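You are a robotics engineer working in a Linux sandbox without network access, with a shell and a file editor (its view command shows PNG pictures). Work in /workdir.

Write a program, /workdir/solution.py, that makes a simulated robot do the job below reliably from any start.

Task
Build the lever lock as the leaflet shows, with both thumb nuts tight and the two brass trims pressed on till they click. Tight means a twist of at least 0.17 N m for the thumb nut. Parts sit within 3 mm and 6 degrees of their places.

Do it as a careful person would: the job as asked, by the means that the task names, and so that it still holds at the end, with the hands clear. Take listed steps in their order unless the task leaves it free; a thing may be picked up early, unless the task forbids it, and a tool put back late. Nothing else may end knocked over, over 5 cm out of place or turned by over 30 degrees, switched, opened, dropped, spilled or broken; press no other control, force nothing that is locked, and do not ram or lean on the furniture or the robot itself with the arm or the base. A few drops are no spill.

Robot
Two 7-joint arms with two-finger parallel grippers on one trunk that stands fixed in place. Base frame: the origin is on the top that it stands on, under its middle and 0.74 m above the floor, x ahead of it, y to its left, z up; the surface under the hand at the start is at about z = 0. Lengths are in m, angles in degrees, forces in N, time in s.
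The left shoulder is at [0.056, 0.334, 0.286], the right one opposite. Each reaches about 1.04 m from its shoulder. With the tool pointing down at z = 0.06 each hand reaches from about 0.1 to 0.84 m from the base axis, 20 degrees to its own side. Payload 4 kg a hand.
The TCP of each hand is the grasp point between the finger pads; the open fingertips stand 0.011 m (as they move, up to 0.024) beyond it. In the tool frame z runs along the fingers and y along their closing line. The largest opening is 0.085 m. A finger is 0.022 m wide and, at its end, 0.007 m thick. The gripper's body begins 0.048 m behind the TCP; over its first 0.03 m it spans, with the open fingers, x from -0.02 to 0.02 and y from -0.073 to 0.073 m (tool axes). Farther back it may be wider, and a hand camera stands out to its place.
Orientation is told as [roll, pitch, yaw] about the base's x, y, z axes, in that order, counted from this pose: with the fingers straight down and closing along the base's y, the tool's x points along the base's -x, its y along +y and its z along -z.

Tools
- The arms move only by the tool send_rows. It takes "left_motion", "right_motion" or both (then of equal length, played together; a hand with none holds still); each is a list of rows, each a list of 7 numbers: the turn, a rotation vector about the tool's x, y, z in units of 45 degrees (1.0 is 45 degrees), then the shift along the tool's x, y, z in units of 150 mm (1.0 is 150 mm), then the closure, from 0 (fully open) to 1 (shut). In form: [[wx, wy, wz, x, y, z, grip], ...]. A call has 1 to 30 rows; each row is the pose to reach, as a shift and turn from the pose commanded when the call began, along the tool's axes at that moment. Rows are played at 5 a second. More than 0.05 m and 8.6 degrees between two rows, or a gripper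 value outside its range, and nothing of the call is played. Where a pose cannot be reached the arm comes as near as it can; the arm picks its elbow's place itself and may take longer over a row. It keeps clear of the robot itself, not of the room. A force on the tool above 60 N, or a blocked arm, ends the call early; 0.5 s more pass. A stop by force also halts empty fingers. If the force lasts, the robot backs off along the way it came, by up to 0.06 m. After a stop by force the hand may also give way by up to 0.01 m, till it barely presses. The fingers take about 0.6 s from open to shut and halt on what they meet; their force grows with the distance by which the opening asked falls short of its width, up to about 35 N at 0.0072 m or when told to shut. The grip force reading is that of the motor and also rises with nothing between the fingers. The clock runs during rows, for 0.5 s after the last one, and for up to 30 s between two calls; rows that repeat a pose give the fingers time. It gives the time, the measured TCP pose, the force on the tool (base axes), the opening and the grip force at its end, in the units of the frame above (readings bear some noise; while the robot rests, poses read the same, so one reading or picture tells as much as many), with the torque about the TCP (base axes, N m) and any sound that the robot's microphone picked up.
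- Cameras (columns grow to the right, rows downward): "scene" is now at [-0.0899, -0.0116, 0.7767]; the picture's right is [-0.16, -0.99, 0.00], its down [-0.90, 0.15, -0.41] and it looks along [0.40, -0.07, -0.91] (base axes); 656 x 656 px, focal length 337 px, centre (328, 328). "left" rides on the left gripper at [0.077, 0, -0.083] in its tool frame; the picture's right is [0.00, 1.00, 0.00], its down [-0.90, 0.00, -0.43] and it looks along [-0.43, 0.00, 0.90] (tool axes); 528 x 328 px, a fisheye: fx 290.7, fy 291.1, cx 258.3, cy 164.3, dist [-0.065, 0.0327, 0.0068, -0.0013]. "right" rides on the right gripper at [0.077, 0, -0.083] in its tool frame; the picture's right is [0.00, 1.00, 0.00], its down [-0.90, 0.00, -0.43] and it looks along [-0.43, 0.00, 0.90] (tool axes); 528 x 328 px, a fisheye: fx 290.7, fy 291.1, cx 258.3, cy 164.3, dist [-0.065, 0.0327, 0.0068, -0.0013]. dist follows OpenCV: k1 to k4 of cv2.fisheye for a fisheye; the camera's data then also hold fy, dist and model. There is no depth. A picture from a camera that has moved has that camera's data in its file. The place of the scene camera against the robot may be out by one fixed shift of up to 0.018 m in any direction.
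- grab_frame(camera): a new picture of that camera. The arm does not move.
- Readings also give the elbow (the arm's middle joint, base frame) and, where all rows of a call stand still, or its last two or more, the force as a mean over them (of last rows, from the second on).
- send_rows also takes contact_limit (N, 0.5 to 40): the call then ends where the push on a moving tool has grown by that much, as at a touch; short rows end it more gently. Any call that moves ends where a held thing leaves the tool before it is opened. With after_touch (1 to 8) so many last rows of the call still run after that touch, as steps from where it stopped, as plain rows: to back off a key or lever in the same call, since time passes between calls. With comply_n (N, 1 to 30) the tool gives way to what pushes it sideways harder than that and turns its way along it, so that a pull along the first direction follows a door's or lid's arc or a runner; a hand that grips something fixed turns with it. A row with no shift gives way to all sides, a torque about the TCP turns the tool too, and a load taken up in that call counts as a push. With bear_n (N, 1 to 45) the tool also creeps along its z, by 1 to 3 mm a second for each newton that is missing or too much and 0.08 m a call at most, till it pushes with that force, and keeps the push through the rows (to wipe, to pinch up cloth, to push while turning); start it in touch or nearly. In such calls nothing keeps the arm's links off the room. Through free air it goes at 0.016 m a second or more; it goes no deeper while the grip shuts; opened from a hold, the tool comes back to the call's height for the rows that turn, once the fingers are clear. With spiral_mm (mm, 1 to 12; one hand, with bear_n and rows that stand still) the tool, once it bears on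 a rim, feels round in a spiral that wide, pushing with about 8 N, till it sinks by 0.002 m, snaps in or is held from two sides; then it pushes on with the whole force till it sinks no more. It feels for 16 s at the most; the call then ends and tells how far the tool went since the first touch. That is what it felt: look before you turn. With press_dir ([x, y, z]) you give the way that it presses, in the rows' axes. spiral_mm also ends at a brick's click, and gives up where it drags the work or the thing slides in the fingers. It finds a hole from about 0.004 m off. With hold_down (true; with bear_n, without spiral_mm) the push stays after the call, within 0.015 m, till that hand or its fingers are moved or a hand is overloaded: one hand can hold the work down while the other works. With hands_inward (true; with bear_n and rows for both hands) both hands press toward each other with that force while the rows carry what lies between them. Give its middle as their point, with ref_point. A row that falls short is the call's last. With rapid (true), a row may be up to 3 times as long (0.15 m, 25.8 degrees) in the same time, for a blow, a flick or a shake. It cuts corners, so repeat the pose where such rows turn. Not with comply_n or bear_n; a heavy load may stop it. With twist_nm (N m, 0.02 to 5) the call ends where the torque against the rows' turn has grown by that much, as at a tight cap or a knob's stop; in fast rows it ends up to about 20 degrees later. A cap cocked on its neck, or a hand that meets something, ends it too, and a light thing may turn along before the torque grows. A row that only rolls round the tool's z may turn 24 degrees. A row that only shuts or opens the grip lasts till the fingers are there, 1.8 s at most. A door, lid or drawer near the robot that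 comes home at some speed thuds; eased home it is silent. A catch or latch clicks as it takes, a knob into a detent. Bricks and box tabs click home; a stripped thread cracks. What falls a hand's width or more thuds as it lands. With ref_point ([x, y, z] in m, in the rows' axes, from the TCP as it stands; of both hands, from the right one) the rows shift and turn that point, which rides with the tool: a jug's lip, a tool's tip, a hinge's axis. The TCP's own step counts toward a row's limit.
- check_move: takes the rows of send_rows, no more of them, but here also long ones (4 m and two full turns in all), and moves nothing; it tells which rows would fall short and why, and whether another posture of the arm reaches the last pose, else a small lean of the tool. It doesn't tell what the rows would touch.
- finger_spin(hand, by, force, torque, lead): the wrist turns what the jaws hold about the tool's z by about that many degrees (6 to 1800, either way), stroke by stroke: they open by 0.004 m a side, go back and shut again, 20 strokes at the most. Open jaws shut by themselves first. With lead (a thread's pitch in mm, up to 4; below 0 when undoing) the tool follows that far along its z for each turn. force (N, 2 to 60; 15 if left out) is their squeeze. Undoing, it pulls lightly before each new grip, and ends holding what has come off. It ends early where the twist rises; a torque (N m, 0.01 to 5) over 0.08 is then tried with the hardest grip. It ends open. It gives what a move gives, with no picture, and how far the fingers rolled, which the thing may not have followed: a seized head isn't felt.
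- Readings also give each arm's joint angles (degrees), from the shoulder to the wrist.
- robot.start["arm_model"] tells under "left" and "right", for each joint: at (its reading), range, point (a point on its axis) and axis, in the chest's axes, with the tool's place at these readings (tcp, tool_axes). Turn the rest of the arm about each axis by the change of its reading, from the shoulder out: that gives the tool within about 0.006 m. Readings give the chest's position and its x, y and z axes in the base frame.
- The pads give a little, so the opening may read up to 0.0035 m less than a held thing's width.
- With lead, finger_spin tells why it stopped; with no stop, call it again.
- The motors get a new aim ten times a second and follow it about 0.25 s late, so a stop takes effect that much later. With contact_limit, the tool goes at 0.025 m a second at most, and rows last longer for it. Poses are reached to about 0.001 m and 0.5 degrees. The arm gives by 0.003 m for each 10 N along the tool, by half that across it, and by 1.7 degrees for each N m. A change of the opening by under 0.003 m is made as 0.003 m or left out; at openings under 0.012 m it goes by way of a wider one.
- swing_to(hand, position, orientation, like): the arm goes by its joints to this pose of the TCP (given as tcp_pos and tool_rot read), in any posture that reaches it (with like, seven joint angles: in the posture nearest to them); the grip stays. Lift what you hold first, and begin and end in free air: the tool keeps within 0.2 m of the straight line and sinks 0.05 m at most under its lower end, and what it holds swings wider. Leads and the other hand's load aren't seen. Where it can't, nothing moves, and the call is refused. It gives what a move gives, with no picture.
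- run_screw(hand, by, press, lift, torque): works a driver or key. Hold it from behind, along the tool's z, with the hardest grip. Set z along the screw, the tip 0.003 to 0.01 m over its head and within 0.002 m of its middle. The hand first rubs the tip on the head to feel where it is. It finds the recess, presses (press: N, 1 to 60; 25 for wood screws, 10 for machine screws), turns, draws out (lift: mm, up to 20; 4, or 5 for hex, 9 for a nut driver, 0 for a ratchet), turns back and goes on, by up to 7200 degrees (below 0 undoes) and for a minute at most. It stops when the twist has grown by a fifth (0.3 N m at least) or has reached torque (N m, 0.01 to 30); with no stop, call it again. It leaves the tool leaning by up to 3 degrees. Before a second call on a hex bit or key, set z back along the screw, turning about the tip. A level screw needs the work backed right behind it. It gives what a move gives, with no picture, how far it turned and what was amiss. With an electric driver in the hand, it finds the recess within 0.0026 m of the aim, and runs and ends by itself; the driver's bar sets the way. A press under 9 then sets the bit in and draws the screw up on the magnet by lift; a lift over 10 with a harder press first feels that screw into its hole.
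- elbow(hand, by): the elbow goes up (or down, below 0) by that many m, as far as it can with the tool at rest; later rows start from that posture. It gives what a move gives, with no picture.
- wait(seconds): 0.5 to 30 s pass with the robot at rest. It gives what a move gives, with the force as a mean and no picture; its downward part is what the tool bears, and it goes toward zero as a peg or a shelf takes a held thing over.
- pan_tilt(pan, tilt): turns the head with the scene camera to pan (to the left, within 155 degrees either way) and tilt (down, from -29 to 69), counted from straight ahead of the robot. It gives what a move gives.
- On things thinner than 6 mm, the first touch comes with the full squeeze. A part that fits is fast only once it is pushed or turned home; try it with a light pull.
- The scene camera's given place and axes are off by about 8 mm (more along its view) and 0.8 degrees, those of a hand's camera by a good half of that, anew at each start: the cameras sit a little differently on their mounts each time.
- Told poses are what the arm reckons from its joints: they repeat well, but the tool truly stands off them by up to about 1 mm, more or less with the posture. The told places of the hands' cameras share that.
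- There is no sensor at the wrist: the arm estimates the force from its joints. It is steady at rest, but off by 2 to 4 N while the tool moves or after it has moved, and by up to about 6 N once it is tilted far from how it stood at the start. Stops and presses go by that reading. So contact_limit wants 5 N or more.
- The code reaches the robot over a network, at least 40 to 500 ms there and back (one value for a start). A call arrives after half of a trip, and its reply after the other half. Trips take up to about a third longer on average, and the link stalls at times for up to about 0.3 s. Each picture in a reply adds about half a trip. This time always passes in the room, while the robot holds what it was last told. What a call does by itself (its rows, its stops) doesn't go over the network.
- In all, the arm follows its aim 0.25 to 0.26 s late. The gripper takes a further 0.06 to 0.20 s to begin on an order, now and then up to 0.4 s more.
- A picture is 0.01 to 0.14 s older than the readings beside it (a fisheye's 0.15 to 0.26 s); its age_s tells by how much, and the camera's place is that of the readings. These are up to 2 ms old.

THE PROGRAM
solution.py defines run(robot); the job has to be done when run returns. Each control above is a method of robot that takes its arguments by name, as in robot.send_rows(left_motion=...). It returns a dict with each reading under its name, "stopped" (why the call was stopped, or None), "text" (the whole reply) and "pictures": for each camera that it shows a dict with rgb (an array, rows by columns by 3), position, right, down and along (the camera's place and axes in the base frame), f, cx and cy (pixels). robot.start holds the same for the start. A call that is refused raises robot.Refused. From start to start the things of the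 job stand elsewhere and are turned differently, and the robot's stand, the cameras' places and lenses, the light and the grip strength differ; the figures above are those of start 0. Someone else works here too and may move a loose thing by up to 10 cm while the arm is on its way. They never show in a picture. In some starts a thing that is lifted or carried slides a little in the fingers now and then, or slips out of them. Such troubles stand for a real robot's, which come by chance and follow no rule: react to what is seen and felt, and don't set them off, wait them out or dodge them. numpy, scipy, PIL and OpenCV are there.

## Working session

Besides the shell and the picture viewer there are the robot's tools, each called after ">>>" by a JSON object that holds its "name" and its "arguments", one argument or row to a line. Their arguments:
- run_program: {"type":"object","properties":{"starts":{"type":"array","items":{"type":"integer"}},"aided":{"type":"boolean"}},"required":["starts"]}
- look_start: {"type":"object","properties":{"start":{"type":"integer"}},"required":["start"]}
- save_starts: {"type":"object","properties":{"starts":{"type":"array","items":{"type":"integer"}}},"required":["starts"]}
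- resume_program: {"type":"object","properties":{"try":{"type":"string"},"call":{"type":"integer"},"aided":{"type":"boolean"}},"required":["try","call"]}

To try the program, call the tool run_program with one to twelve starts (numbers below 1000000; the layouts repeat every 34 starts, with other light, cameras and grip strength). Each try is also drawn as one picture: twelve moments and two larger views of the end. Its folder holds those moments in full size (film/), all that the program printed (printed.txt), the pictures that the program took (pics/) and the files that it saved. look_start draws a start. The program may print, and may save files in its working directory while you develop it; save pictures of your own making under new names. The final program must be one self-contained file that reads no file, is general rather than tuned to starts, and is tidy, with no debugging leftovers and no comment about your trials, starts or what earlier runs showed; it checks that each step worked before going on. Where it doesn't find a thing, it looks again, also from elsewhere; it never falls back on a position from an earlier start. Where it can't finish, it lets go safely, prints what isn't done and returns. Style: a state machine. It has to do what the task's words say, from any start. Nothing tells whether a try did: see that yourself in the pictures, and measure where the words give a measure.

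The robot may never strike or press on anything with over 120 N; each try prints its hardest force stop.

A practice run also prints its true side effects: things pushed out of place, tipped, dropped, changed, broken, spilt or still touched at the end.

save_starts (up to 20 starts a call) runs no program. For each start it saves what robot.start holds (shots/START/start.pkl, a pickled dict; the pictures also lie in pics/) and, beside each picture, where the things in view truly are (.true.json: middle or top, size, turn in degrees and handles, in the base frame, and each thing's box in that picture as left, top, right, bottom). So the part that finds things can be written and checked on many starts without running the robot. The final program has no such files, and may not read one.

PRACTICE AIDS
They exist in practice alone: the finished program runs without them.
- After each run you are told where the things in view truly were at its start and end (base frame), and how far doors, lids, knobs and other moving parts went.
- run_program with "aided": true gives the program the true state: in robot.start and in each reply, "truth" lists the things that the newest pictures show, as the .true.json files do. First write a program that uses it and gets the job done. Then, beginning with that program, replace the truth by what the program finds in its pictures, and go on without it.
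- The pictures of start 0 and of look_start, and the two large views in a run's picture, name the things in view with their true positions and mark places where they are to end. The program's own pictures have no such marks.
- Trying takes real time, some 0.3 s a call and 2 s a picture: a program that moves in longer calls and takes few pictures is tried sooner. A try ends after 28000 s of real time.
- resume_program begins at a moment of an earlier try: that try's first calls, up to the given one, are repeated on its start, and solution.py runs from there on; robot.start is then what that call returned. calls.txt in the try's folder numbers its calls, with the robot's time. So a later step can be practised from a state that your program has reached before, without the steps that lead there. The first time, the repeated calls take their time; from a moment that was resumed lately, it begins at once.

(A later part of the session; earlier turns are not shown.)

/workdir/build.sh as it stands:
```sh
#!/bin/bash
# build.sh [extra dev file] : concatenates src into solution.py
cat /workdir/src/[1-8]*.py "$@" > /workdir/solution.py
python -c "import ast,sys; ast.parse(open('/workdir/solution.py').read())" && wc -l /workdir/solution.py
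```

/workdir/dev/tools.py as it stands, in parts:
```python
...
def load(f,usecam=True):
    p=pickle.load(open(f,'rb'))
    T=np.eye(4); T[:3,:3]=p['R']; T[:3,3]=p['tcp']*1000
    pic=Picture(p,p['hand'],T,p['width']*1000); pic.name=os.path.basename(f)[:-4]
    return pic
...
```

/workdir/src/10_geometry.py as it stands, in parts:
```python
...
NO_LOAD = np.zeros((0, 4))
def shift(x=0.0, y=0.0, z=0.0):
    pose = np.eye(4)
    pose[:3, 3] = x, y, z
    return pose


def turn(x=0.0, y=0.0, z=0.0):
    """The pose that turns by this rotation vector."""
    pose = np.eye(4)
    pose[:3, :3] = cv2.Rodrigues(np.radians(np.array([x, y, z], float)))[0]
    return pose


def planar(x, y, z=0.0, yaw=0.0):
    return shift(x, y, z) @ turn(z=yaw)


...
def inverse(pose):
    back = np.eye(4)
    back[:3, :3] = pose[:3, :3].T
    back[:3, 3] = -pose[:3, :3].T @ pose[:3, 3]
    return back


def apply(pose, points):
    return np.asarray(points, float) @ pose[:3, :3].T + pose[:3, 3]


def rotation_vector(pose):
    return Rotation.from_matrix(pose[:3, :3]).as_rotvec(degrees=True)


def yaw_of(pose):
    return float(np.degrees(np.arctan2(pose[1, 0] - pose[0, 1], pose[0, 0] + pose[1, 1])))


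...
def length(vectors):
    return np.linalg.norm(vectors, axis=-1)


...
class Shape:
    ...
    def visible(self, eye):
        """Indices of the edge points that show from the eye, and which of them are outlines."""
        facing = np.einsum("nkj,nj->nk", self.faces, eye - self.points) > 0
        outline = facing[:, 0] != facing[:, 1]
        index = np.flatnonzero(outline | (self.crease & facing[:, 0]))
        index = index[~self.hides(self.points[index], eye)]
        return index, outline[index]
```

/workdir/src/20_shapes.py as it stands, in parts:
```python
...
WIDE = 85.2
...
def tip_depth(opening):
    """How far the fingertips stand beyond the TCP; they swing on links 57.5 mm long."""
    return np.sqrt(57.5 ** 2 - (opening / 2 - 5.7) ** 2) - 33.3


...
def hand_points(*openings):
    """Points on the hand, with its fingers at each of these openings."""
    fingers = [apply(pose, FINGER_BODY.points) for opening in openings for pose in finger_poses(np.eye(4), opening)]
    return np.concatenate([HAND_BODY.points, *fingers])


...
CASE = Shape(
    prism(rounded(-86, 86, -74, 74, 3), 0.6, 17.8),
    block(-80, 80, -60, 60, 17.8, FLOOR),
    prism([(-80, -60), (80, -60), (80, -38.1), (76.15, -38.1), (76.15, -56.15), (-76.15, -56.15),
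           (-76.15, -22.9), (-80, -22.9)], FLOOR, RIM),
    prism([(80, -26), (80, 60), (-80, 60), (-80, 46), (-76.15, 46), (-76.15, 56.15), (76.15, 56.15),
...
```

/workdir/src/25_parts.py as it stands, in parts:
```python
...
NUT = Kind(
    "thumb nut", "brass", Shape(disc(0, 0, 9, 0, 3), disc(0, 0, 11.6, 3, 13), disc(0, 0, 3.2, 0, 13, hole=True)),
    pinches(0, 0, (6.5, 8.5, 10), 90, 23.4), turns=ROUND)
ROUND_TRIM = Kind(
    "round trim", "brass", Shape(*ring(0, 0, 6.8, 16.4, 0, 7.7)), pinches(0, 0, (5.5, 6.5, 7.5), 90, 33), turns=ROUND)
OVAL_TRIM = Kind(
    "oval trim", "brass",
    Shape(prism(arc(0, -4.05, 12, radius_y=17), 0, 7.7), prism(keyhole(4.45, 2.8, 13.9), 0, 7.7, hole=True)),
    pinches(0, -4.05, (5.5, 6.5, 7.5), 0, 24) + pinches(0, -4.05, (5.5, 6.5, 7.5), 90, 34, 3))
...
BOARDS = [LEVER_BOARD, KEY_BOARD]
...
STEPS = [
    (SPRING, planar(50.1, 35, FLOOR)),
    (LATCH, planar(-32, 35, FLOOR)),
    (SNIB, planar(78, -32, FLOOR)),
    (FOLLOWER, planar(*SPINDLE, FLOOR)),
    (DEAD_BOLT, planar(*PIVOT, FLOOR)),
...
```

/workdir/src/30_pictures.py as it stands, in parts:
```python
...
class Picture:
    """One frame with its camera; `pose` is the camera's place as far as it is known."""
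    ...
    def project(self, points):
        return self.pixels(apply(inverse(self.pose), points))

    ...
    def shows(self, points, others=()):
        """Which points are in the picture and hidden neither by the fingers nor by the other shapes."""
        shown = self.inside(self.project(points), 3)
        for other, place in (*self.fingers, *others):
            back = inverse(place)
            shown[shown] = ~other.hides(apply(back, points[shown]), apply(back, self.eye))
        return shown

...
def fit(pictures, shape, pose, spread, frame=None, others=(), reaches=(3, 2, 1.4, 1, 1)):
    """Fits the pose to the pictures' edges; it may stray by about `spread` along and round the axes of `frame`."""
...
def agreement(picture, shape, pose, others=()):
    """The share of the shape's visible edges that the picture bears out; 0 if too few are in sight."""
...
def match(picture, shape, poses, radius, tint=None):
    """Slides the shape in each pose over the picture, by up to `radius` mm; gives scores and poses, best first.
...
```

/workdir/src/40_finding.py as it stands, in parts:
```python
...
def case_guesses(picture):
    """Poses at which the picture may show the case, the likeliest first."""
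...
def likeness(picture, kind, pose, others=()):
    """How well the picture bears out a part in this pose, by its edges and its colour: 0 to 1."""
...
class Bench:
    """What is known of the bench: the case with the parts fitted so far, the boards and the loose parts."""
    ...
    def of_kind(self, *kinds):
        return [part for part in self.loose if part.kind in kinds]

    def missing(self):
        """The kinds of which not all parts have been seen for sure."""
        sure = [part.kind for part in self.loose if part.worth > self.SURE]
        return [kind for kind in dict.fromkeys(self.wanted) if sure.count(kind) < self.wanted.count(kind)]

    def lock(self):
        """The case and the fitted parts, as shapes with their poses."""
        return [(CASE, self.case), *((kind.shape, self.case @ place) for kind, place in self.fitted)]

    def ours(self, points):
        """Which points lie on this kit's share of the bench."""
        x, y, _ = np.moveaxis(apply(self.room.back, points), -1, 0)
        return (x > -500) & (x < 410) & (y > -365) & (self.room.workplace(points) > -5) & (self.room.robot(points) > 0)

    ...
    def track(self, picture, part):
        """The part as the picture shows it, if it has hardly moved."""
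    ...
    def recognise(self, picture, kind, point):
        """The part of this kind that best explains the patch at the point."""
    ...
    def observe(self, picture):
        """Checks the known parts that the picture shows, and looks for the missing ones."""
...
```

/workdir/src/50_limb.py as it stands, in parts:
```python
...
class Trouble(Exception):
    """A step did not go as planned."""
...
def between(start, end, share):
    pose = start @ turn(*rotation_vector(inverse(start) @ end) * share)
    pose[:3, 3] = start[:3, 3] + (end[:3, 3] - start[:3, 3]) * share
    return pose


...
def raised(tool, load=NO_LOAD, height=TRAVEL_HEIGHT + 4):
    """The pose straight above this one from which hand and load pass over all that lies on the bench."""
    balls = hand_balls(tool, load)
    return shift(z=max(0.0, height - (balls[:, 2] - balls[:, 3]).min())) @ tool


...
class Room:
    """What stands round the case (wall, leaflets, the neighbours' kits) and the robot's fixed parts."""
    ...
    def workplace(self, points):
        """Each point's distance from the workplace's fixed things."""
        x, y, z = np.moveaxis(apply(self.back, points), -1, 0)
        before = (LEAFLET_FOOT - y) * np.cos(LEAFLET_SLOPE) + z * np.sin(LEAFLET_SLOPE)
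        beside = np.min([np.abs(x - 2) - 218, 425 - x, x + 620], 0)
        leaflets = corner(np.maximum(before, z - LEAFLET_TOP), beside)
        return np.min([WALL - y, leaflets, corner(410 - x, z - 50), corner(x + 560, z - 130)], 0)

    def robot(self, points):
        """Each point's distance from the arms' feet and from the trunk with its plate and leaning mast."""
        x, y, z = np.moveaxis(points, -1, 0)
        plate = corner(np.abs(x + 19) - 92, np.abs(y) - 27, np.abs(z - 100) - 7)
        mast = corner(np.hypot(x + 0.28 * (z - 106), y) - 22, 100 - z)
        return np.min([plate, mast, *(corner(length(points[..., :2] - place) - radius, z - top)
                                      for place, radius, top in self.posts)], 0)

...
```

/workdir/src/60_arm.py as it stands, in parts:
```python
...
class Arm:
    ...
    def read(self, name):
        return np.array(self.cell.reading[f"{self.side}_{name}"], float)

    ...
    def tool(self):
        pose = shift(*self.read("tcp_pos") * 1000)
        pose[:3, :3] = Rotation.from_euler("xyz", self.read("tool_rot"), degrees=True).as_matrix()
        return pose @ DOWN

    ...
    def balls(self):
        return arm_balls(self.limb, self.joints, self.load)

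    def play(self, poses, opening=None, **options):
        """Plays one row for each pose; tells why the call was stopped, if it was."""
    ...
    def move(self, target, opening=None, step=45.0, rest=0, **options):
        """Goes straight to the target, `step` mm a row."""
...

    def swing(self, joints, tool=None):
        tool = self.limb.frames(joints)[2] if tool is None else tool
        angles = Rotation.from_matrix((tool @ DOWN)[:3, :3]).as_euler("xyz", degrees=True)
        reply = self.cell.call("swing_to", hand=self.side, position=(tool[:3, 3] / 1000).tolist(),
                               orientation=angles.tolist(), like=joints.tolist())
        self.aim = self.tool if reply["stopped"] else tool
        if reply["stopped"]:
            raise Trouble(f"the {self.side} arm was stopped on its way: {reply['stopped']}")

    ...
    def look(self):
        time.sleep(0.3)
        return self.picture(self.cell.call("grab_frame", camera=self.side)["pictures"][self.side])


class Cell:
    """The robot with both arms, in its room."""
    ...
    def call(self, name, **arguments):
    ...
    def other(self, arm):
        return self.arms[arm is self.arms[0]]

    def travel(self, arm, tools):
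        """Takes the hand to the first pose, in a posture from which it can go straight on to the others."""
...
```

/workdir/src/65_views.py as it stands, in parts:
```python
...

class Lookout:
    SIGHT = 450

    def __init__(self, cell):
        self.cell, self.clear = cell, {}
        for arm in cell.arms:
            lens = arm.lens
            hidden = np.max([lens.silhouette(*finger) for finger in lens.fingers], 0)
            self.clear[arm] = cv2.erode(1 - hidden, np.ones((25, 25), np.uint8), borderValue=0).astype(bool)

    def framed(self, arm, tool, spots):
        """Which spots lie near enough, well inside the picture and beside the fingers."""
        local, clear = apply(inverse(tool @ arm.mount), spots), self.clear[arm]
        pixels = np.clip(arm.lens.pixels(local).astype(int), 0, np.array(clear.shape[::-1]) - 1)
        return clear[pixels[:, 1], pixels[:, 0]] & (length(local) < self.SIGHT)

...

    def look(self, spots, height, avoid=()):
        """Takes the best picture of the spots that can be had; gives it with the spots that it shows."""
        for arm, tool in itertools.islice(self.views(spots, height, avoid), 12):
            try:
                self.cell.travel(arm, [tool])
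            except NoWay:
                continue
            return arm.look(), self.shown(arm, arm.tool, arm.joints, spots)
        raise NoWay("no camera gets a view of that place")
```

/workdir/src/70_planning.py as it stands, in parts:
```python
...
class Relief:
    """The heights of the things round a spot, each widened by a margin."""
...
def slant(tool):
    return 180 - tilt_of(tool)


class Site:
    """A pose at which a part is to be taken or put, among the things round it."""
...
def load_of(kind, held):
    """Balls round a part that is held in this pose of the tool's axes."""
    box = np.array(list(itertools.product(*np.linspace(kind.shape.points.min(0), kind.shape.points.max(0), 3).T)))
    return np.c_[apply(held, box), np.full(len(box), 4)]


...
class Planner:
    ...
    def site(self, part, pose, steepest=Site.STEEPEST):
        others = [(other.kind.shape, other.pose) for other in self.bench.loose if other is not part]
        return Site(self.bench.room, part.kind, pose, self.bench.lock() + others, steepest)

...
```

```bash
cd /workdir && cat > src/80_job.py <<'E'


# ----------------------------------------------------------------------------------------------
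# The job: a state machine in which each state is a method that gives the next one
# ----------------------------------------------------------------------------------------------

def grid(xs, ys, z):
    return np.array(list(itertools.product(xs, ys, [z])), float)


def level(pose):
    return planar(*pose[:2, 3], 0, yaw_of(pose))


def see_case(picture, guess, radius, others=()):
    """The case's pose in the picture, sought within `radius` of the guess, and how well it fits."""
    if radius:
        yaws = np.arange(-(radius // 6), radius // 6 + 1) * 2
        guess = match(picture, CASE, [guess @ turn(z=yaw) for yaw in yaws], radius)[0][1]
    for spread in ([5, 5, 3, 0.5, 0.5, 3], [2, 2, 1, 0.3, 0.3, 1]):
        guess = fit([picture], CASE, guess, spread, others=others)
    return guess, agreement(picture, CASE, guess, others)


class Job:
    def __init__(self, robot):
        self.cell = Cell(robot)
        self.lookout = Lookout(self.cell)
        self.bench = self.planner = None
        self.part = self.plan = self.held = None
        self.final = False
        self.tries = collections.Counter()

    def run(self, state):
        while state:
            state = state()

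    @property
    def arm(self):
        return self.plan.arm

    @property
    def kind(self):
        return STEPS[len(self.bench.fitted)][0]

    @property
    def place(self):
        return STEPS[len(self.bench.fitted)][1]

    def count(self, what, limit):
        self.tries[what] += 1
        if self.tries[what] > limit:
            raise Trouble(f"too many tries to {what}")
        return self.tries[what]

    def find_case(self):
        scene = Picture(self.cell.reading["pictures"]["scene"], "scene")
        for _, guess in case_guesses(scene)[:3]:
            guess = level(guess)
            self.cell.room = Room(guess, [arm.limb for arm in self.cell.arms])
            picture, _ = self.lookout.look(apply(guess, grid((-90, 0, 90), (-80, 0, 80), 30)), 160, sight=300)
            case, worth = see_case(picture, guess, 30)
            note("case", case[:3, 3], yaw_of(case), worth)
            if worth > 0.45:
                self.cell.room = Room(level(case), [arm.limb for arm in self.cell.arms])
                self.bench = Bench(level(case), self.cell.room)
                self.planner = Planner(self.cell, self.bench)
                self.bench.observe(picture)
                return self.survey
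        raise Trouble("the case was not found")

    def survey(self):
        spots = apply(self.bench.case, grid(range(-480, 401, 30), range(-300, 351, 30), 8))
        spots = spots[(self.cell.room.workplace(spots) > 10) & (self.cell.room.robot(spots) > 10)]
        while len(spots) > 8 and self.bench.missing():
            picture, shown = self.lookout.look(spots, 240)
            self.bench.observe(picture)
            spots = spots[~shown]
        note("missing", [kind.name for kind in self.bench.missing()])
        return self.choose

    def choose(self):
        if len(self.bench.fitted) == len(STEPS):
            return None
        goal = self.bench.case @ shift(z=self.kind.drop) @ self.place
        options = []
        for part in self.bench.of_kind(self.kind):
            plan, final = self.planner.plan(part, goal, 0.1 if self.kind is NUT else Site.STEEPEST)
            if plan:
                options.append((plan.cost + 10 * (not final), len(options), part, plan, final))
        if not options:
            raise Trouble(f"no way to fit the {self.kind.name}")
        _, _, self.part, self.plan, self.final = min(options)
        note("plan", self.kind.name, self.arm.side, self.plan.cost, self.final, slant(self.plan.take.tool), slant(self.plan.put.tool))
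        return self.approach

    def hover(self, tool, things, lift):
        """The pose over this one at which the wide open hand is clear of the things, and at least `lift` higher."""
        headroom = Relief(tool[:3, 3], things).headroom(apply(tool, hand_points(WIDE, 50, 15)), 6)
        return shift(z=max(lift, 6 - headroom)) @ tool

    def approach(self):
        self.count("approach", 12)
        arm, take, part = self.arm, self.plan.take, self.part
        hover = self.hover(take.tool, self.bench.things(), 45)
        self.cell.travel(arm, [raised(hover), hover, take.tool])
        arm.move(hover, WIDE, step=25, rest=1)
        picture = arm.look()
        before = part.pose
        now = max(self.bench.track(picture, part), self.bench.recognise(picture, part.kind, part.middle), key=lambda p: p.worth)
        note("close look", now.worth, (inverse(before) @ now.pose)[:3, 3], rotation_vector(inverse(before) @ now.pose))
        if now.worth < 0.45:
            raise Trouble("not there")
        part.pose, part.worth, part.eye = now.pose, now.worth, now.eye
        old = self.plan
        self.choose()
        change = inverse(old.take.tool) @ self.plan.take.tool
        if self.part is part and self.arm is arm and length(change[:3, 3]) < 15 and length(rotation_vector(change)) < 25:
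            return self.grasp
        return self.approach

    def grasp(self):
        arm, take, hold = self.arm, self.plan.take, self.plan.hold
        arm.move(self.hover(take.tool, self.bench.things(), 30), take.opening, step=15, rest=2)
        above = shift(z=min(30, 12 + self.part.points[:, 2].max() - take.tool[2, 3] + tip_depth(hold.width))) @ take.tool
        arm.move(above, step=6)
        arm.settle(above)
        stopped = arm.move(shift(z=take.tool[2, 3] - arm.tool[2, 3]) @ arm.aim, step=2, contact_limit=6)
        note("down", stopped, (inverse(take.tool) @ arm.tool)[:3, 3], take.opening, arm.opening)
        arm.play([arm.aim] * 3, 0)
        note("closed", arm.opening, hold.width, arm.read("ft_force"))
        if abs(arm.opening - hold.width + 1.5) > 3:
            raise Trouble("bad grip")
        off = (inverse(arm.tool) @ take.tool)[:3, 3]
        self.held = shift(off[0], 0, off[2]) @ inverse(hold.tool)
        arm.load = load_of(self.kind, self.held)
        arm.move(shift(z=20) @ arm.aim, step=5)
        return self.carry

    def carry(self):
        arm, put = self.arm, self.plan.put
        things = self.bench.things(self.part)
        points = np.r_[apply(put.pose, self.kind.shape.points), apply(put.tool, hand_points(self.plan.hold.width))]
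        self.entry = max(4, -Relief(put.pose[:3, 3], things).headroom(points, 3))
        above = shift(z=self.entry + 6) @ put.pose @ inverse(self.held)
        self.cell.travel(arm, [raised(above, arm.load), above, put.tool])
        arm.move(shift(z=20) @ above, step=25)
        arm.move(above, step=5)
        self.goal = put.pose
        return self.align if self.final else self.insert

    def align(self):
        arm, kind = self.arm, self.kind
        picture = arm.look()
        case, worth = see_case(picture, self.bench.case, 0, [(kind.shape, arm.tool @ self.held), *self.bench.lock()[1:]])
        grip = arm.tool @ shift(z=tip_depth(arm.opening) - 5)
        pose = fit([picture], kind.shape, arm.tool @ self.held, [1, 0.4, 0.7, 0.5, 1, 2], grip)
        change = inverse(grip) @ pose @ inverse(arm.tool @ self.held) @ grip
        note("align", worth, (inverse(self.bench.case) @ case)[:3, 3], rotation_vector(inverse(self.bench.case) @ case),
             "held", likeness(picture, kind, pose), change[:3, 3], rotation_vector(change))
        show(picture, [(CASE, case), (kind.shape, pose)])
        self.held = inverse(arm.tool) @ pose
        twin = inverse(self.bench.case @ shift(z=kind.drop) @ self.place) @ self.plan.put.pose
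        seat = case @ shift(z=kind.drop) @ self.place
        self.goal = planar(*seat[:3, 3], yaw_of(seat)) @ twin
        return self.insert

    def insert(self):
        arm, kind = self.arm, self.kind
        target = self.goal @ inverse(self.held)
        arm.settle(shift(z=self.entry + 2) @ target)
        note("over", (inverse(self.bench.case) @ arm.tool - inverse(self.bench.case) @ target)[:3, 3], rotation_vector(inverse(target) @ arm.tool))
        depth = target[2, 3] - arm.tool[2, 3] - (0 if kind.drop and self.final else 2)
        stopped = arm.move(shift(z=depth) @ arm.aim, step=1.2, contact_limit=6)
        gap = arm.tool[2, 3] - target[2, 3]
        note("insert", bool(stopped), (inverse(self.bench.case) @ arm.tool - inverse(self.bench.case) @ target)[:3, 3], arm.read("ft_force"))
        if kind is NUT and self.final:
            return self.screw
        if kind in (OVAL_TRIM, ROUND_TRIM) and self.final:
            return self.press
        if gap > 1.5:
            self.count("insert", 3)
            return self.align
        return self.release

    def screw(self):
        return None

    def press(self):
        return None

    def release(self):
        arm = self.arm
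        pose = arm.tool @ self.held
        arm.play([arm.aim] * 3, self.plan.put.opening)
        arm.load = NO_LOAD
        note("opened", arm.opening, self.plan.put.opening, arm.read("ft_force"))
        if self.final:
            self.bench.loose.remove(self.part)
            self.bench.fitted.append(STEPS[len(self.bench.fitted)])
        else:
            self.part.pose = self.plan.put.pose
        hover = self.hover(arm.aim, self.bench.things(), 45)
        arm.move(shift(z=15) @ arm.aim, step=4)
        arm.move(hover, step=12)
        arm.play([hover] * 3, WIDE)
        return self.inspect

    def inspect(self):
        picture = self.arm.look()
        if self.final:
            kind, place = self.bench.fitted[-1]
            case, worth = see_case(picture, self.bench.case, 0, self.bench.lock()[1:])
            others = self.bench.lock()[:-1]
            pose = fit([picture], kind.shape, case @ place, [1.5, 1.5, 0.5, 0.5, 0.5, 3], others=others)
            off = inverse(case @ place) @ pose
            note("inspect", worth, agreement(picture, kind.shape, pose, others), off[:3, 3], rotation_vector(off))
            show(picture, [(CASE, case), (kind.shape, pose)])
        self.tries.clear()
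        return self.choose


def run(robot):
    job = Job(robot)
    job.run(job.find_case)
E
python - <<'E'
s=open('/workdir/src/65_views.py').read()
s=s.replace('''class Lookout:
    SIGHT = 450

    def __init__(self, cell):
        self.cell, self.clear = cell, {}
''','''class Lookout:
    def __init__(self, cell):
        self.cell, self.clear, self.sight = cell, {}, None
''').replace("self.SIGHT","self.sight").replace('''    def look(self, spots, height, avoid=()):
        """Takes the best picture of the spots that can be had; gives it with the spots that it shows."""
''','''    def look(self, spots, height, avoid=(), sight=450):
        """Takes the best picture of the spots from within `sight` of them; gives it with the spots that it shows."""
        self.sight = sight
''').replace("return arm.look(), self.shown","arm.open()\n            return arm.look(), self.shown")
open('/workdir/src/65_views.py','w').write(s)
s=open('/workdir/src/60_arm.py').read()
s=s.replace('''    def swing(self''','''    def settle(self, target, within=0.2):
        """Goes to the target and makes up for what the arm falls short of it."""
        self.move(target, step=5)
        for _ in range(3):
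            miss = target @ inverse(self.tool)
            if length(target[:2, 3] - self.tool[:2, 3]) < within and length(rotation_vector(miss)) < 0.4:
                break
            self.move(between(self.aim, miss @ self.aim, 0.9))

    def open(self):
        if self.asked_opening < WIDE:
            self.play([self.aim] * 3, WIDE)

    def swing(self''')
s=s.replace('''        return self.picture(self.cell.call("grab_frame", camera=self.side)["pictures"][self.side])''','''        picture = self.picture(self.cell.call("grab_frame", camera=self.side)["pictures"][self.side])
        picture.balls = np.r_[self.balls[:12], self.cell.other(self).balls]
        return picture''')
open('/workdir/src/60_arm.py','w').write(s)
s=open('/workdir/src/40_finding.py').read()
s=s.replace('''    def ours(self''','''    def things(self, without=None):
        """The lock and the loose parts, as shapes with their poses."""
        return self.lock() + [(part.kind.shape, part.pose) for part in self.loose if part is not without]

    def ours(self''')
open('/workdir/src/40_finding.py','w').write(s)
s=open('/workdir/src/70_planning.py').read()
s=s.replace('''        others = [(other.kind.shape, other.pose) for other in self.bench.loose if other is not part]
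        return Site(self.bench.room, part.kind, pose, self.bench.lock() + others, steepest)''','''        return Site(self.bench.room, part.kind, pose, self.bench.things(part), steepest)''')
open('/workdir/src/70_planning.py','w').write(s)
E
cat > dev/r_dev.py <<'E'


# ---- development harness ----
import pickle, glob, os, json, traceback
np.set_printoptions(precision=2,suppress=True,linewidth=200)
_G=dict(n=0,calls=0,pic=0,job=None,state='')
_KINDS={K.name:K for K in [s[0] for s in STEPS]+BOARDS}
def _fmt(a):
    if isinstance(a,(float,np.floating)): return '%.2f'%a
    if isinstance(a,np.ndarray): return '['+' '.join('%.2f'%x for x in a.ravel())+']'
    return str(a)
def note(*a):
    with open('log.txt','a') as f: f.write('%d %.0fs '%(_G['calls'],_G.get('t',0))+' '.join(map(_fmt,a))+'\n')
def show(pic,items,s=3):
    im=cv2.resize(np.ascontiguousarray(pic.rgb[:,:,::-1]),None,fx=s,fy=s,interpolation=cv2.INTER_CUBIC)
    for k,(sh,T) in enumerate(items):
        idx,_=pic.visible(sh,T,[o for o in items if o[0] is not sh])
        for q in pic.project(apply(T,sh.points[idx]))*s+(s-1)/2:
            cv2.circle(im,tuple(np.round(q*16).astype(int)),9,[(0,255,0),(255,0,255),(0,0,255),(255,255,0)][k%4],-1,cv2.LINE_AA,4)
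    cv2.imwrite('o%03d_%s.jpg'%(_G['pic'],_G['state']),cv2.rotate(im,cv2.ROTATE_180),[1,88])
class _P(pickle.Pickler):
    def persistent_id(self,o):
        if isinstance(o,Kind): return ('K',o.name)
        if o is _G['robot']: return ('R',)
        if isinstance(o,type) and globals().get(o.__name__) is o and o.__module__==Job.__module__: return ('T',o.__name__)
        if isinstance(o,Shape):
            for k,v in globals().items():
                if v is o: return ('T',k)
            for k,v in _KINDS.items():
                if v.shape is o: return ('S',k)
    def reducer_override(self,o):
        if isinstance(o,Picture):
            d={k:v for k,v in vars(o).items() if k in('camera','tool','opening','fingers','rgb','focal','centre','fisheye','told','pose','balls')}
            d['tints']={}
            return object.__new__,(Picture,),d
        return NotImplemented
class _U(pickle.Unpickler):
    def persistent_load(self,p):
        return _KINDS[p[1]] if p[0]=='K' else _G['robot'] if p[0]=='R' else _KINDS[p[1]].shape if p[0]=='S' else globals()[p[1]]
Picture.image=functools.cached_property(lambda s:s.rgb.astype(np.float32)); Picture.image.__set_name__(Picture,'image')
def _dump(o,f):
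    with open(f,'wb') as h: _P(h).dump(o)
def _load(f):
    with open(f,'rb') as h: return _U(h).load()
_call=Cell.call
def _logged(self,name,**k):
    try: r=_call(self,name,**k)
    finally: _G['calls']+=1
    _G['t']=r.get('time_s',0); _G['last']=r
    extra=[l for l in r.get('text','').split('\n') if 'sound' in l or 'click' in l]
    if r.get('stopped') and 'as much as was asked' not in r['stopped'] or extra: note('!!',name,r.get('stopped'),extra)
    with open('text.txt','a') as f: f.write('#%d %s %s\n%s\n'%(_G['calls'],name,{a:b for a,b in k.items() if 'motion' not in a},r.get('text','')))
    return r
Cell.call=_logged
_look=Arm.look
def _saved(self):
    p=_look(self); _G['pic']+=1; _dump(p,'p%03d_%s.pkl'%(_G['pic'],_G['state'])); return p
Arm.look=_saved
def _key(r): return '%.1f_%.4f_%.4f'%(r['time_s'],sum(r['left_tcp_pos']),sum(r['right_tcp_pos']))
def _hook(job,state):
    _G['state']=state.__name__; _G['job']=job
    if _G.get('last') and job.bench:
        keep=job.cell.reading; job.cell.reading={k:v for k,v in keep.items() if k not in('pictures','truth')}
        os.makedirs('st',exist_ok=True); f='st/%s.pkl'%_key(keep)
        if not os.path.exists(f): _dump((job,state.__name__,_G['calls'],_G['pic']),f)
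        job.cell.reading=keep
    note('>>',state.__name__,len(job.bench.fitted) if job.bench else '')
def _wrap(name):
    f=getattr(Job,name)
    @functools.wraps(f)
    def g(self,*a):
        if _G.get('depth'): return f(self,*a)
        _hook(self,g); t0=time.process_time(); _G['depth']=1
        try:
            if STOP(self,name): return None
            return f(self,*a)
        except Trouble as e: note('TROUBLE',name,e); raise
        finally:
            _G['depth']=0
            if time.process_time()-t0>8: note('cpu',time.process_time()-t0)
    setattr(Job,name,g)
def STOP(job,name): return False
_run=run
def run(robot):
    _G['robot']=robot
    for n in STATES: _wrap(n)
    try:
        if robot.start['time_s']>0.5:
            f=sorted(glob.glob('/workdir/runs/*/st/%s.pkl'%_key(robot.start)))[-1]
            job,name,_G['calls'],_G['pic']=_load(f); job.cell.reading=robot.start; note('resumed',f)
            job.run(RESUME(job,name))
        else: _run(robot)
    except Exception: note(traceback.format_exc()); print(traceback.format_exc()[-600:])
def RESUME(job,name): return getattr(job,name)
STATES='find_case survey choose approach grasp carry align insert screw press release inspect'.split()
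E
./build.sh dev/r_dev.py; cat /tmp/pa2.txt /tmp/pb2.txt
```

```text
1890 /workdir/solution.py
14 75s spring:l8/0 latch bolt:l4/0 snib:r5/20 dead bolt:l6/10 red:r5/15 yellow:l7/20 green:l7/20 purple:r4/15 sleeve:NONE sleeve:NONE key barrel:l2/8>r1/0 thumb nut:NONE oval trim:l0/0>r4/0
```

```bash
cd /workdir && sleep 420; cat /tmp/pa2.txt /tmp/pb2.txt
```

```text
14 75s spring:l8/0 latch bolt:l4/0 snib:r5/20 dead bolt:l6/10 red:r5/15 yellow:l7/20 green:l7/20 purple:r4/15 sleeve:NONE sleeve:NONE key barrel:l2/8>r1/0 thumb nut:NONE oval trim:l0/0>r4/0
16 160s spring:NONE latch bolt:l6/15 snib:l4/20>r0/0 follower:l4/15 dead bolt:l1/0>l6/15 red:r5/20 yellow:NONE green:NONE purple:r4/15 sleeve:r4/10 key barrel:l4/20>r4/8 thumb nut:NONE thumb nut:l1/5>r0/0 oval trim:l2/5>r6/5 round trim:l2/5>r1/0
18 56s spring:NONE sleeve:l4/20 thumb nut:l1/5>r0/0 oval trim:r4/0
20 43s spring:NONE oval trim:r4/0
22 36s spring:l14/36 latch bolt:l6/15 snib:l4/16 follower:l4/15 dead bolt:l6/15 red:r6/20 yellow:NONE green:NONE purple:r5/15 sleeve:r4/10 key barrel:r5/24>r3/8 thumb nut:NONE thumb nut:l3/10>r0/0 oval trim:l4/10>r6/5 round trim:l3/10>r1/0 key:l4/15
24 49s spring:NONE sleeve:l5/20 oval trim:r4/0
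26 66s spring:NONE dead bolt:l4/0 key barrel:l5/10 clear plate:r4/15 thumb nut:NONE oval trim:l7/10
28 10s spring:l6/0 oval trim:l4/0
9 116s spring:NONE oval trim:l4/0 knob:NONE
11 34s spring:r11/20 oval trim:r4/0
13 195s spring:NONE latch bolt:l4/15>r3/0 snib:r11/48 thumb nut:l0/0>r0/0 oval trim:NONE
15 143s spring:l6/0 latch bolt:r4/0 follower:l8/36 key barrel:l6/24>r1/0 thumb nut:l0/0>r0/0 thumb nut:r1/5>r0/0 oval trim:r9/15
```

```bash
cd /workdir && pkill -f t_plan; cat /tmp/pa2.txt /tmp/pb2.txt | tail -n +13
```

```text
11 34s spring:r11/20 oval trim:r4/0
13 195s spring:NONE latch bolt:l4/15>r3/0 snib:r11/48 thumb nut:l0/0>r0/0 oval trim:NONE
15 143s spring:l6/0 latch bolt:r4/0 follower:l8/36 key barrel:l6/24>r1/0 thumb nut:l0/0>r0/0 thumb nut:r1/5>r0/0 oval trim:r9/15
17 21s spring:r10/5 latch bolt:l4/0 key barrel:l2/5>l5/10 thumb nut:NONE oval trim:r3/5>l7/10
19 61s spring:l7/0 follower:l5/28>l2/5 dead bolt:l4/0 key barrel:l5/20>l6/10 thumb nut:NONE thumb nut:l6/28>l1/0 oval trim:l7/10
21 29s spring:l7/0 dead bolt:l2/5>l4/0 sleeve:l6/28 key barrel:l5/10 thumb nut:NONE oval trim:NONE
23 24s spring:r6/0 thumb nut:NONE
25 10s spring:l6/0 oval trim:r4/0
```

>>> {"name": "run_program", "arguments": {
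  "starts": [6,28]
}}

```text
start 6: the program ran to its end; ended at 134 s after 46 calls; force stops 0; side effects: none; picture: runs/013_start6/film.png
truly, at the start (base frame, m): latch bolt middle [0.317, 0.114, 0.009], turned -136.0 degrees; latch spring middle [0.355, -0.352, 0.007], turned -131.0 degrees; latch follower middle [0.116, 0.233, 0.011], turned 59.0 degrees; snib slide middle [0.277, 0.015, 0.01], turned 146.0 degrees; dead bolt middle [0.103, 0.171, 0.012], turned -4.0 degrees; red lever plate middle [0.484, -0.112, 0.018], turned -94.0 degrees; blue lever plate middle [0.421, -0.201, 0.018], turned -94.0 degrees; yellow lever plate middle [0.492, -0.018, 0.018], turned -94.0 degrees; green lever plate middle [0.436, -0.014, 0.018], turned -94.0 degrees; purple lever plate middle [0.428, -0.108, 0.018], turned -94.0 degrees; key barrel middle [0.222, 0.11, 0.011], turned -39.0 degrees; spacer sleeve middle [0.173, -0.122, 0.013], turned 64.0 degrees; spacer sleeve middle [0.363, -0.236, 0.013], turned -58.0 degrees; clear lock plate middle [0.216, -0.391, 0.009], turned -126.0 degrees; spindle knob middle [0.458, -0.48, 0.034], turned -22.0 degrees; lever key middle [0.471, -0.315, 0.044], turned -90.0 degrees
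truly, at the end (base frame, m): latch bolt middle [0.413, 0.094, 0.009], turned -140.0 degrees; latch spring middle [0.328, -0.161, 0.029], turned -90.0 degrees; latch follower middle [0.116, 0.233, 0.011], turned 59.0 degrees; snib slide middle [0.277, 0.015, 0.01], turned 146.0 degrees; dead bolt middle [0.103, 0.171, 0.012], turned -4.0 degrees; red lever plate middle [0.484, -0.112, 0.018], turned -94.0 degrees; blue lever plate middle [0.421, -0.201, 0.018], turned -94.0 degrees; yellow lever plate middle [0.492, -0.018, 0.018], turned -94.0 degrees; green lever plate middle [0.436, -0.014, 0.018], turned -94.0 degrees; purple lever plate middle [0.428, -0.108, 0.018], turned -94.0 degrees; key barrel middle [0.222, 0.11, 0.011], turned -39.0 degrees; spacer sleeve middle [0.173, -0.122, 0.013], turned 64.0 degrees; spacer sleeve middle [0.363, -0.236, 0.013], turned -58.0 degrees; clear lock plate middle [0.216, -0.391, 0.009], turned -126.0 degrees; spindle knob middle [0.458, -0.48, 0.034], turned -22.0 degrees; lever key middle [0.471, -0.315, 0.044], turned -90.0 degrees
Traceback (most recent call last):
  File "solution.py", line 1887, in run
    else: _run(robot)
          ~~~~^^^^^^^
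  File "solution.py", line 1795, in run
    job.run(job.find_case)
    ~~~~~~~^^^^^^^^^^^^^^^
  File "solution.py", line 1606, in run
    state = state()
  File "solution.py", line 1871, in g
    return f(self,*a)
  File "solution.py", line 1683, in approach
    raise Trouble("not there")
<run_path>.Trouble: not there

start 28: the program ran to its end; ended at 174 s after 71 calls; force stops 0; side effects: none; picture: runs/013_start28/film.png
truly, at the start (base frame, m): latch bolt middle [0.218, 0.053, 0.009], turned 77.0 degrees; latch spring middle [0.28, 0.051, 0.007], turned -44.0 degrees; latch follower middle [0.208, -0.062, 0.011], turned 142.0 degrees; snib slide middle [0.138, 0.178, 0.01], turned -120.0 degrees; dead bolt middle [0.282, -0.086, 0.012], turned 80.0 degrees; red lever plate middle [0.427, 0.191, 0.018], turned 5.0 degrees; blue lever plate middle [0.525, 0.143, 0.018], turned 5.0 degrees; yellow lever plate middle [0.333, 0.183, 0.018], turned 5.0 degrees; green lever plate middle [0.338, 0.128, 0.018], turned 5.0 degrees; purple lever plate middle [0.431, 0.135, 0.018], turned 5.0 degrees; key barrel middle [0.045, 0.118, 0.011], turned -26.0 degrees; spacer sleeve middle [0.683, 0.256, 0.013], turned -132.0 degrees; spacer sleeve middle [0.539, -0.039, 0.013], turned 117.0 degrees; clear lock plate middle [0.709, -0.093, 0.009], turned -52.0 degrees; spindle knob middle [0.715, 0.071, 0.034], turned 78.0 degrees; lever key middle [0.619, 0.175, 0.044], turned 1.0 degrees
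truly, at the end (base frame, m): latch bolt middle [0.378, 0.024, 0.031], turned 0.0 degrees; latch spring middle [0.46, 0.028, 0.029], turned 0.0 degrees; latch follower middle [0.208, -0.062, 0.011], turned 142.0 degrees; snib slide middle [0.193, 0.174, 0.01], turned -120.0 degrees; dead bolt middle [0.282, -0.086, 0.012], turned 80.0 degrees; red lever plate middle [0.427, 0.191, 0.018], turned 5.0 degrees; blue lever plate middle [0.525, 0.143, 0.018], turned 5.0 degrees; yellow lever plate middle [0.333, 0.183, 0.018], turned 5.0 degrees; green lever plate middle [0.338, 0.128, 0.018], turned 5.0 degrees; purple lever plate middle [0.431, 0.135, 0.018], turned 5.0 degrees; key barrel middle [0.045, 0.118, 0.011], turned -26.0 degrees; spacer sleeve middle [0.683, 0.256, 0.013], turned -132.0 degrees; spacer sleeve middle [0.539, -0.039, 0.013], turned 117.0 degrees; clear lock plate middle [0.709, -0.093, 0.009], turned -52.0 degrees; spindle knob middle [0.715, 0.071, 0.034], turned 78.0 degrees; lever key middle [0.619, 0.175, 0.044], turned 1.0 degrees
Traceback (most recent call last):
  File "solution.py", line 1887, in run
    else: _run(robot)
          ~~~~^^^^^^^
  File "solution.py", line 1795, in run
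    job.run(job.find_case)
    ~~~~~~~^^^^^^^^^^^^^^^
  File "solution.py", line 1606, in run
    state = state()
  File "solution.py", line 1871, in g
    return f(self,*a)
  File "solution.py", line 1683, in approach
    raise Trouble("not there")
<run_path>.Trouble: not there
```

```bash
cd /workdir && grep -v '>>' runs/013_start6/log.txt | head -30; grep -v '>>' runs/013_start28/log.txt | head -40; ls runs/013_start28
```

```text
2 0s case [293.05 -110.21 -0.31] -90.06 0.79
2 0s cpu 20.64
10 0s missing []
10 0s cpu 24.58
10 0s plan spring right 6.28 True 0.00 0.00
13 0s close look 0.77 [-0.12 -0.33 -0.00] [0.00 -0.00 4.63]
13 0s plan spring right 6.29 True 0.00 0.00
20 86s down None [-0.34 -0.94 -0.00] 22.80 22.90
21 88s closed 12.80 12.80 [0.60 0.50 1.80]
27 0s align 0.74 [-0.35 -0.15 0.50] [-0.23 -0.03 0.03] held 0.41 [-0.31 0.07 -0.04] [0.00 -0.33 0.15]
30 101s over [0.14 -0.01 30.36] [0.10 -0.13 0.22]
31 107s insert True [-0.06 0.39 2.06] [0.20 1.00 1.10]
32 0s align 0.69 [-0.42 0.20 1.14] [-0.42 -0.03 0.00] held 0.19 [-0.02 -0.03 0.20] [-0.00 0.10 -0.29]
36 113s over [0.36 0.55 29.54] [-0.40 -0.13 -0.10]
37 118s insert False [-0.14 0.45 1.24] [0.90 0.30 2.90]
38 120s opened 15.70 15.80 [-0.90 0.90 0.90]
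42 0s inspect 0.74 0.68 [-0.30 0.21 -0.29] [-0.01 0.31 0.94]
42 0s plan latch bolt right 3.06 True 0.00 0.00
46 0s close look 0.03 [-1.19 -2.20 -0.00] [0.00 0.00 -1.56]
46 0s TROUBLE approach not there
46 0s Traceback (most recent call last):
  File "solution.py", line 1887, in run
    else: _run(robot)
          ~~~~^^^^^^^
  File "solution.py", line 1795, in run
    job.run(job.find_case)
    ~~~~~~~^^^^^^^^^^^^^^^
  File "solution.py", line 1606, in run
    state = state()
  File "solution.py", line 1871, in g
2 0s case [410.80 -6.71 -0.64] 0.10 0.73
2 0s cpu 21.99
10 0s missing []
10 0s cpu 21.21
10 0s plan spring left 6.13 True 0.00 0.00
13 0s close look 0.71 [-0.03 -2.81 0.00] [0.00 0.00 -8.83]
13 0s plan spring left 6.11 True 0.00 0.00
20 83s down None [-0.13 -0.03 -0.00] 22.80 22.60
21 85s closed 12.90 12.80 [1.00 -1.50 1.90]
28 0s align 0.66 [-0.32 -0.16 0.18] [-0.09 -0.29 0.06] held 0.40 [-0.18 -0.28 0.14] [-0.00 -0.36 0.04]
32 99s over [-0.15 -0.23 30.87] [-0.10 0.14 0.20]
33 105s insert False [0.25 0.07 1.57] [-0.30 -0.80 5.10]
34 0s align 0.60 [-0.02 -0.17 0.58] [-0.15 -0.29 0.17] held 0.19 [-0.15 0.03 0.03] [-0.00 -0.42 0.19]
35 108s over [-0.10 0.03 30.39] [-0.10 0.12 0.10]
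36 113s insert False [0.10 -0.37 1.19] [1.10 -0.90 3.50]
37 115s opened 15.50 15.80 [1.40 -2.80 2.50]
41 0s inspect 0.71 0.51 [0.09 0.25 -0.11] [-0.00 -0.07 0.32]
41 0s plan latch bolt right 3.04 True 0.00 0.00
46 0s close look 0.81 [0.12 1.02 0.00] [-0.00 0.00 -0.14]
46 0s plan latch bolt right 3.04 True 0.00 0.00
50 142s down None [0.15 0.22 0.77] 18 18.10
51 143s closed 8.10 8 [-0.80 0.30 -0.90]
57 0s align 0.68 [-0.90 -0.45 0.61] [-0.32 0.07 -0.17] held 0.49 [0.11 0.22 0.25] [0.12 0.05 -0.24]
61 156s over [0.55 -0.44 26.71] [0.22 0.35 -0.11]
62 161s insert False [0.25 -0.14 -0.79] [-1.00 -0.60 1.20]
63 163s opened 12.60 12.50 [-0.50 0.20 -0.60]
67 0s inspect 0.68 0.73 [0.14 0.02 -0.60] [0.38 0.19 0.02]
67 0s plan snib right 0.41 True 0.00 0.00
71 0s close look 0.02 [2.32 -2.91 -0.00] [-0.00 -0.00 3.98]
71 0s TROUBLE approach not there
71 0s Traceback (most recent call last):
  File "solution.py", line 1887, in run
    else: _run(robot)
          ~~~~^^^^^^^
  File "solution.py", line 1795, in run
    job.run(job.find_case)
    ~~~~~~~^^^^^^^^^^^^^^^
  File "solution.py", line 1606, in run
    state = state()
  File "solution.py", line 1871, in g
calls.txt
film
film.png
log.txt
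o007_align.jpg
o008_align.jpg
o009_inspect.jpg
o011_align.jpg
o012_inspect.jpg
p001_find_case.pkl
p002_survey.pkl
p003_survey.pkl
p004_survey.pkl
p005_survey.pkl
p006_approach.pkl
p007_align.pkl
p008_align.pkl
p009_inspect.pkl
p010_approach.pkl
p011_align.pkl
p012_inspect.pkl
p013_approach.pkl
pics
printed.txt
solution.py
st
text.txt
```

```bash
cd /workdir && cat > m.py <<'E'
import sys,cv2,numpy as np
# m.py cols scale files... -> v/m.png
cols,s=int(sys.argv[1]),float(sys.argv[2]); ims=[]
for f in sys.argv[3:]:
    i=cv2.imread(f); i=cv2.resize(i,None,fx=s,fy=s,interpolation=cv2.INTER_AREA if s<1 else cv2.INTER_CUBIC); cv2.putText(i,f[-28:],(3,14),0,0.5,(0,255,255),1); ims.append(i)
h=max(i.shape[0] for i in ims); w=max(i.shape[1] for i in ims)
ims=[cv2.copyMakeBorder(i,0,h-i.shape[0],0,w-i.shape[1],0) for i in ims]
while len(ims)%cols: ims.append(ims[0]*0)
cv2.imwrite('/workdir/v/m.png',np.vstack([np.hstack(ims[i:i+cols]) for i in range(0,len(ims),cols)]))
E
python m.py 2 0.6 runs/013_start28/o00[789]* runs/013_start28/o01[12]*; tail -30 runs/013_start28/text.txt | cut -c1-300
```

```text
right_gripper_force: 0.1
right_joint angles: [81.7, 36.8, 1.3, 86.6, -1.1, 56.7, -106.3]
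right_elbow: [0.1019, -0.081, 0.6231]
chest position: [-0.0, 0.0001, 0.2858]
chest axes: [[1.0, 0.0, 0.0], [0.0, 1.0, 0.0], [0.0, 0.0, 1.0]]
head pan, tilt: [-9.1, 64.8]
#70 send_rows {}
time_s: 174.0
left_tcp_pos: [0.4801, 0.3279, 0.3404]
left_tool_rot: [0.2, 0.0, -142.8]
left_ft_force: [1.6, -2.0, -0.9]
left_wrist_torque: [0.33, 0.12, 0.06]
left_width: 0.0851
left_gripper_force: 0.0
left_joint angles: [0.2, 14.8, 0.2, 82.9, -0.2, 82.1, -37.1]
left_elbow: [0.1681, 0.3349, 0.6929]
right_tcp_pos: [0.1385, 0.178, 0.0725]
right_tool_rot: [0.2, -0.2, 153.7]
right_ft_force: [-1.2, -0.4, 0.4]
right_wrist_torque: [0.11, -0.05, 0.03]
right_width: 0.0851
right_gripper_force: 0.2
right_joint angles: [81.7, 42.5, 1.3, 90.4, -1.5, 47.2, -106.0]
right_elbow: [0.1061, -0.0491, 0.5959]
right joints allow a turn about the tool's z of: [90.0, -330.0]
chest position: [-0.0, 0.0001, 0.2858]
chest axes: [[1.0, 0.0, 0.0], [0.0, 1.0, 0.0], [0.0, 0.0, 1.0]]
head pan, tilt: [-9.1, 64.8]
#71 grab_frame {'camera': 'right'}
taken
```

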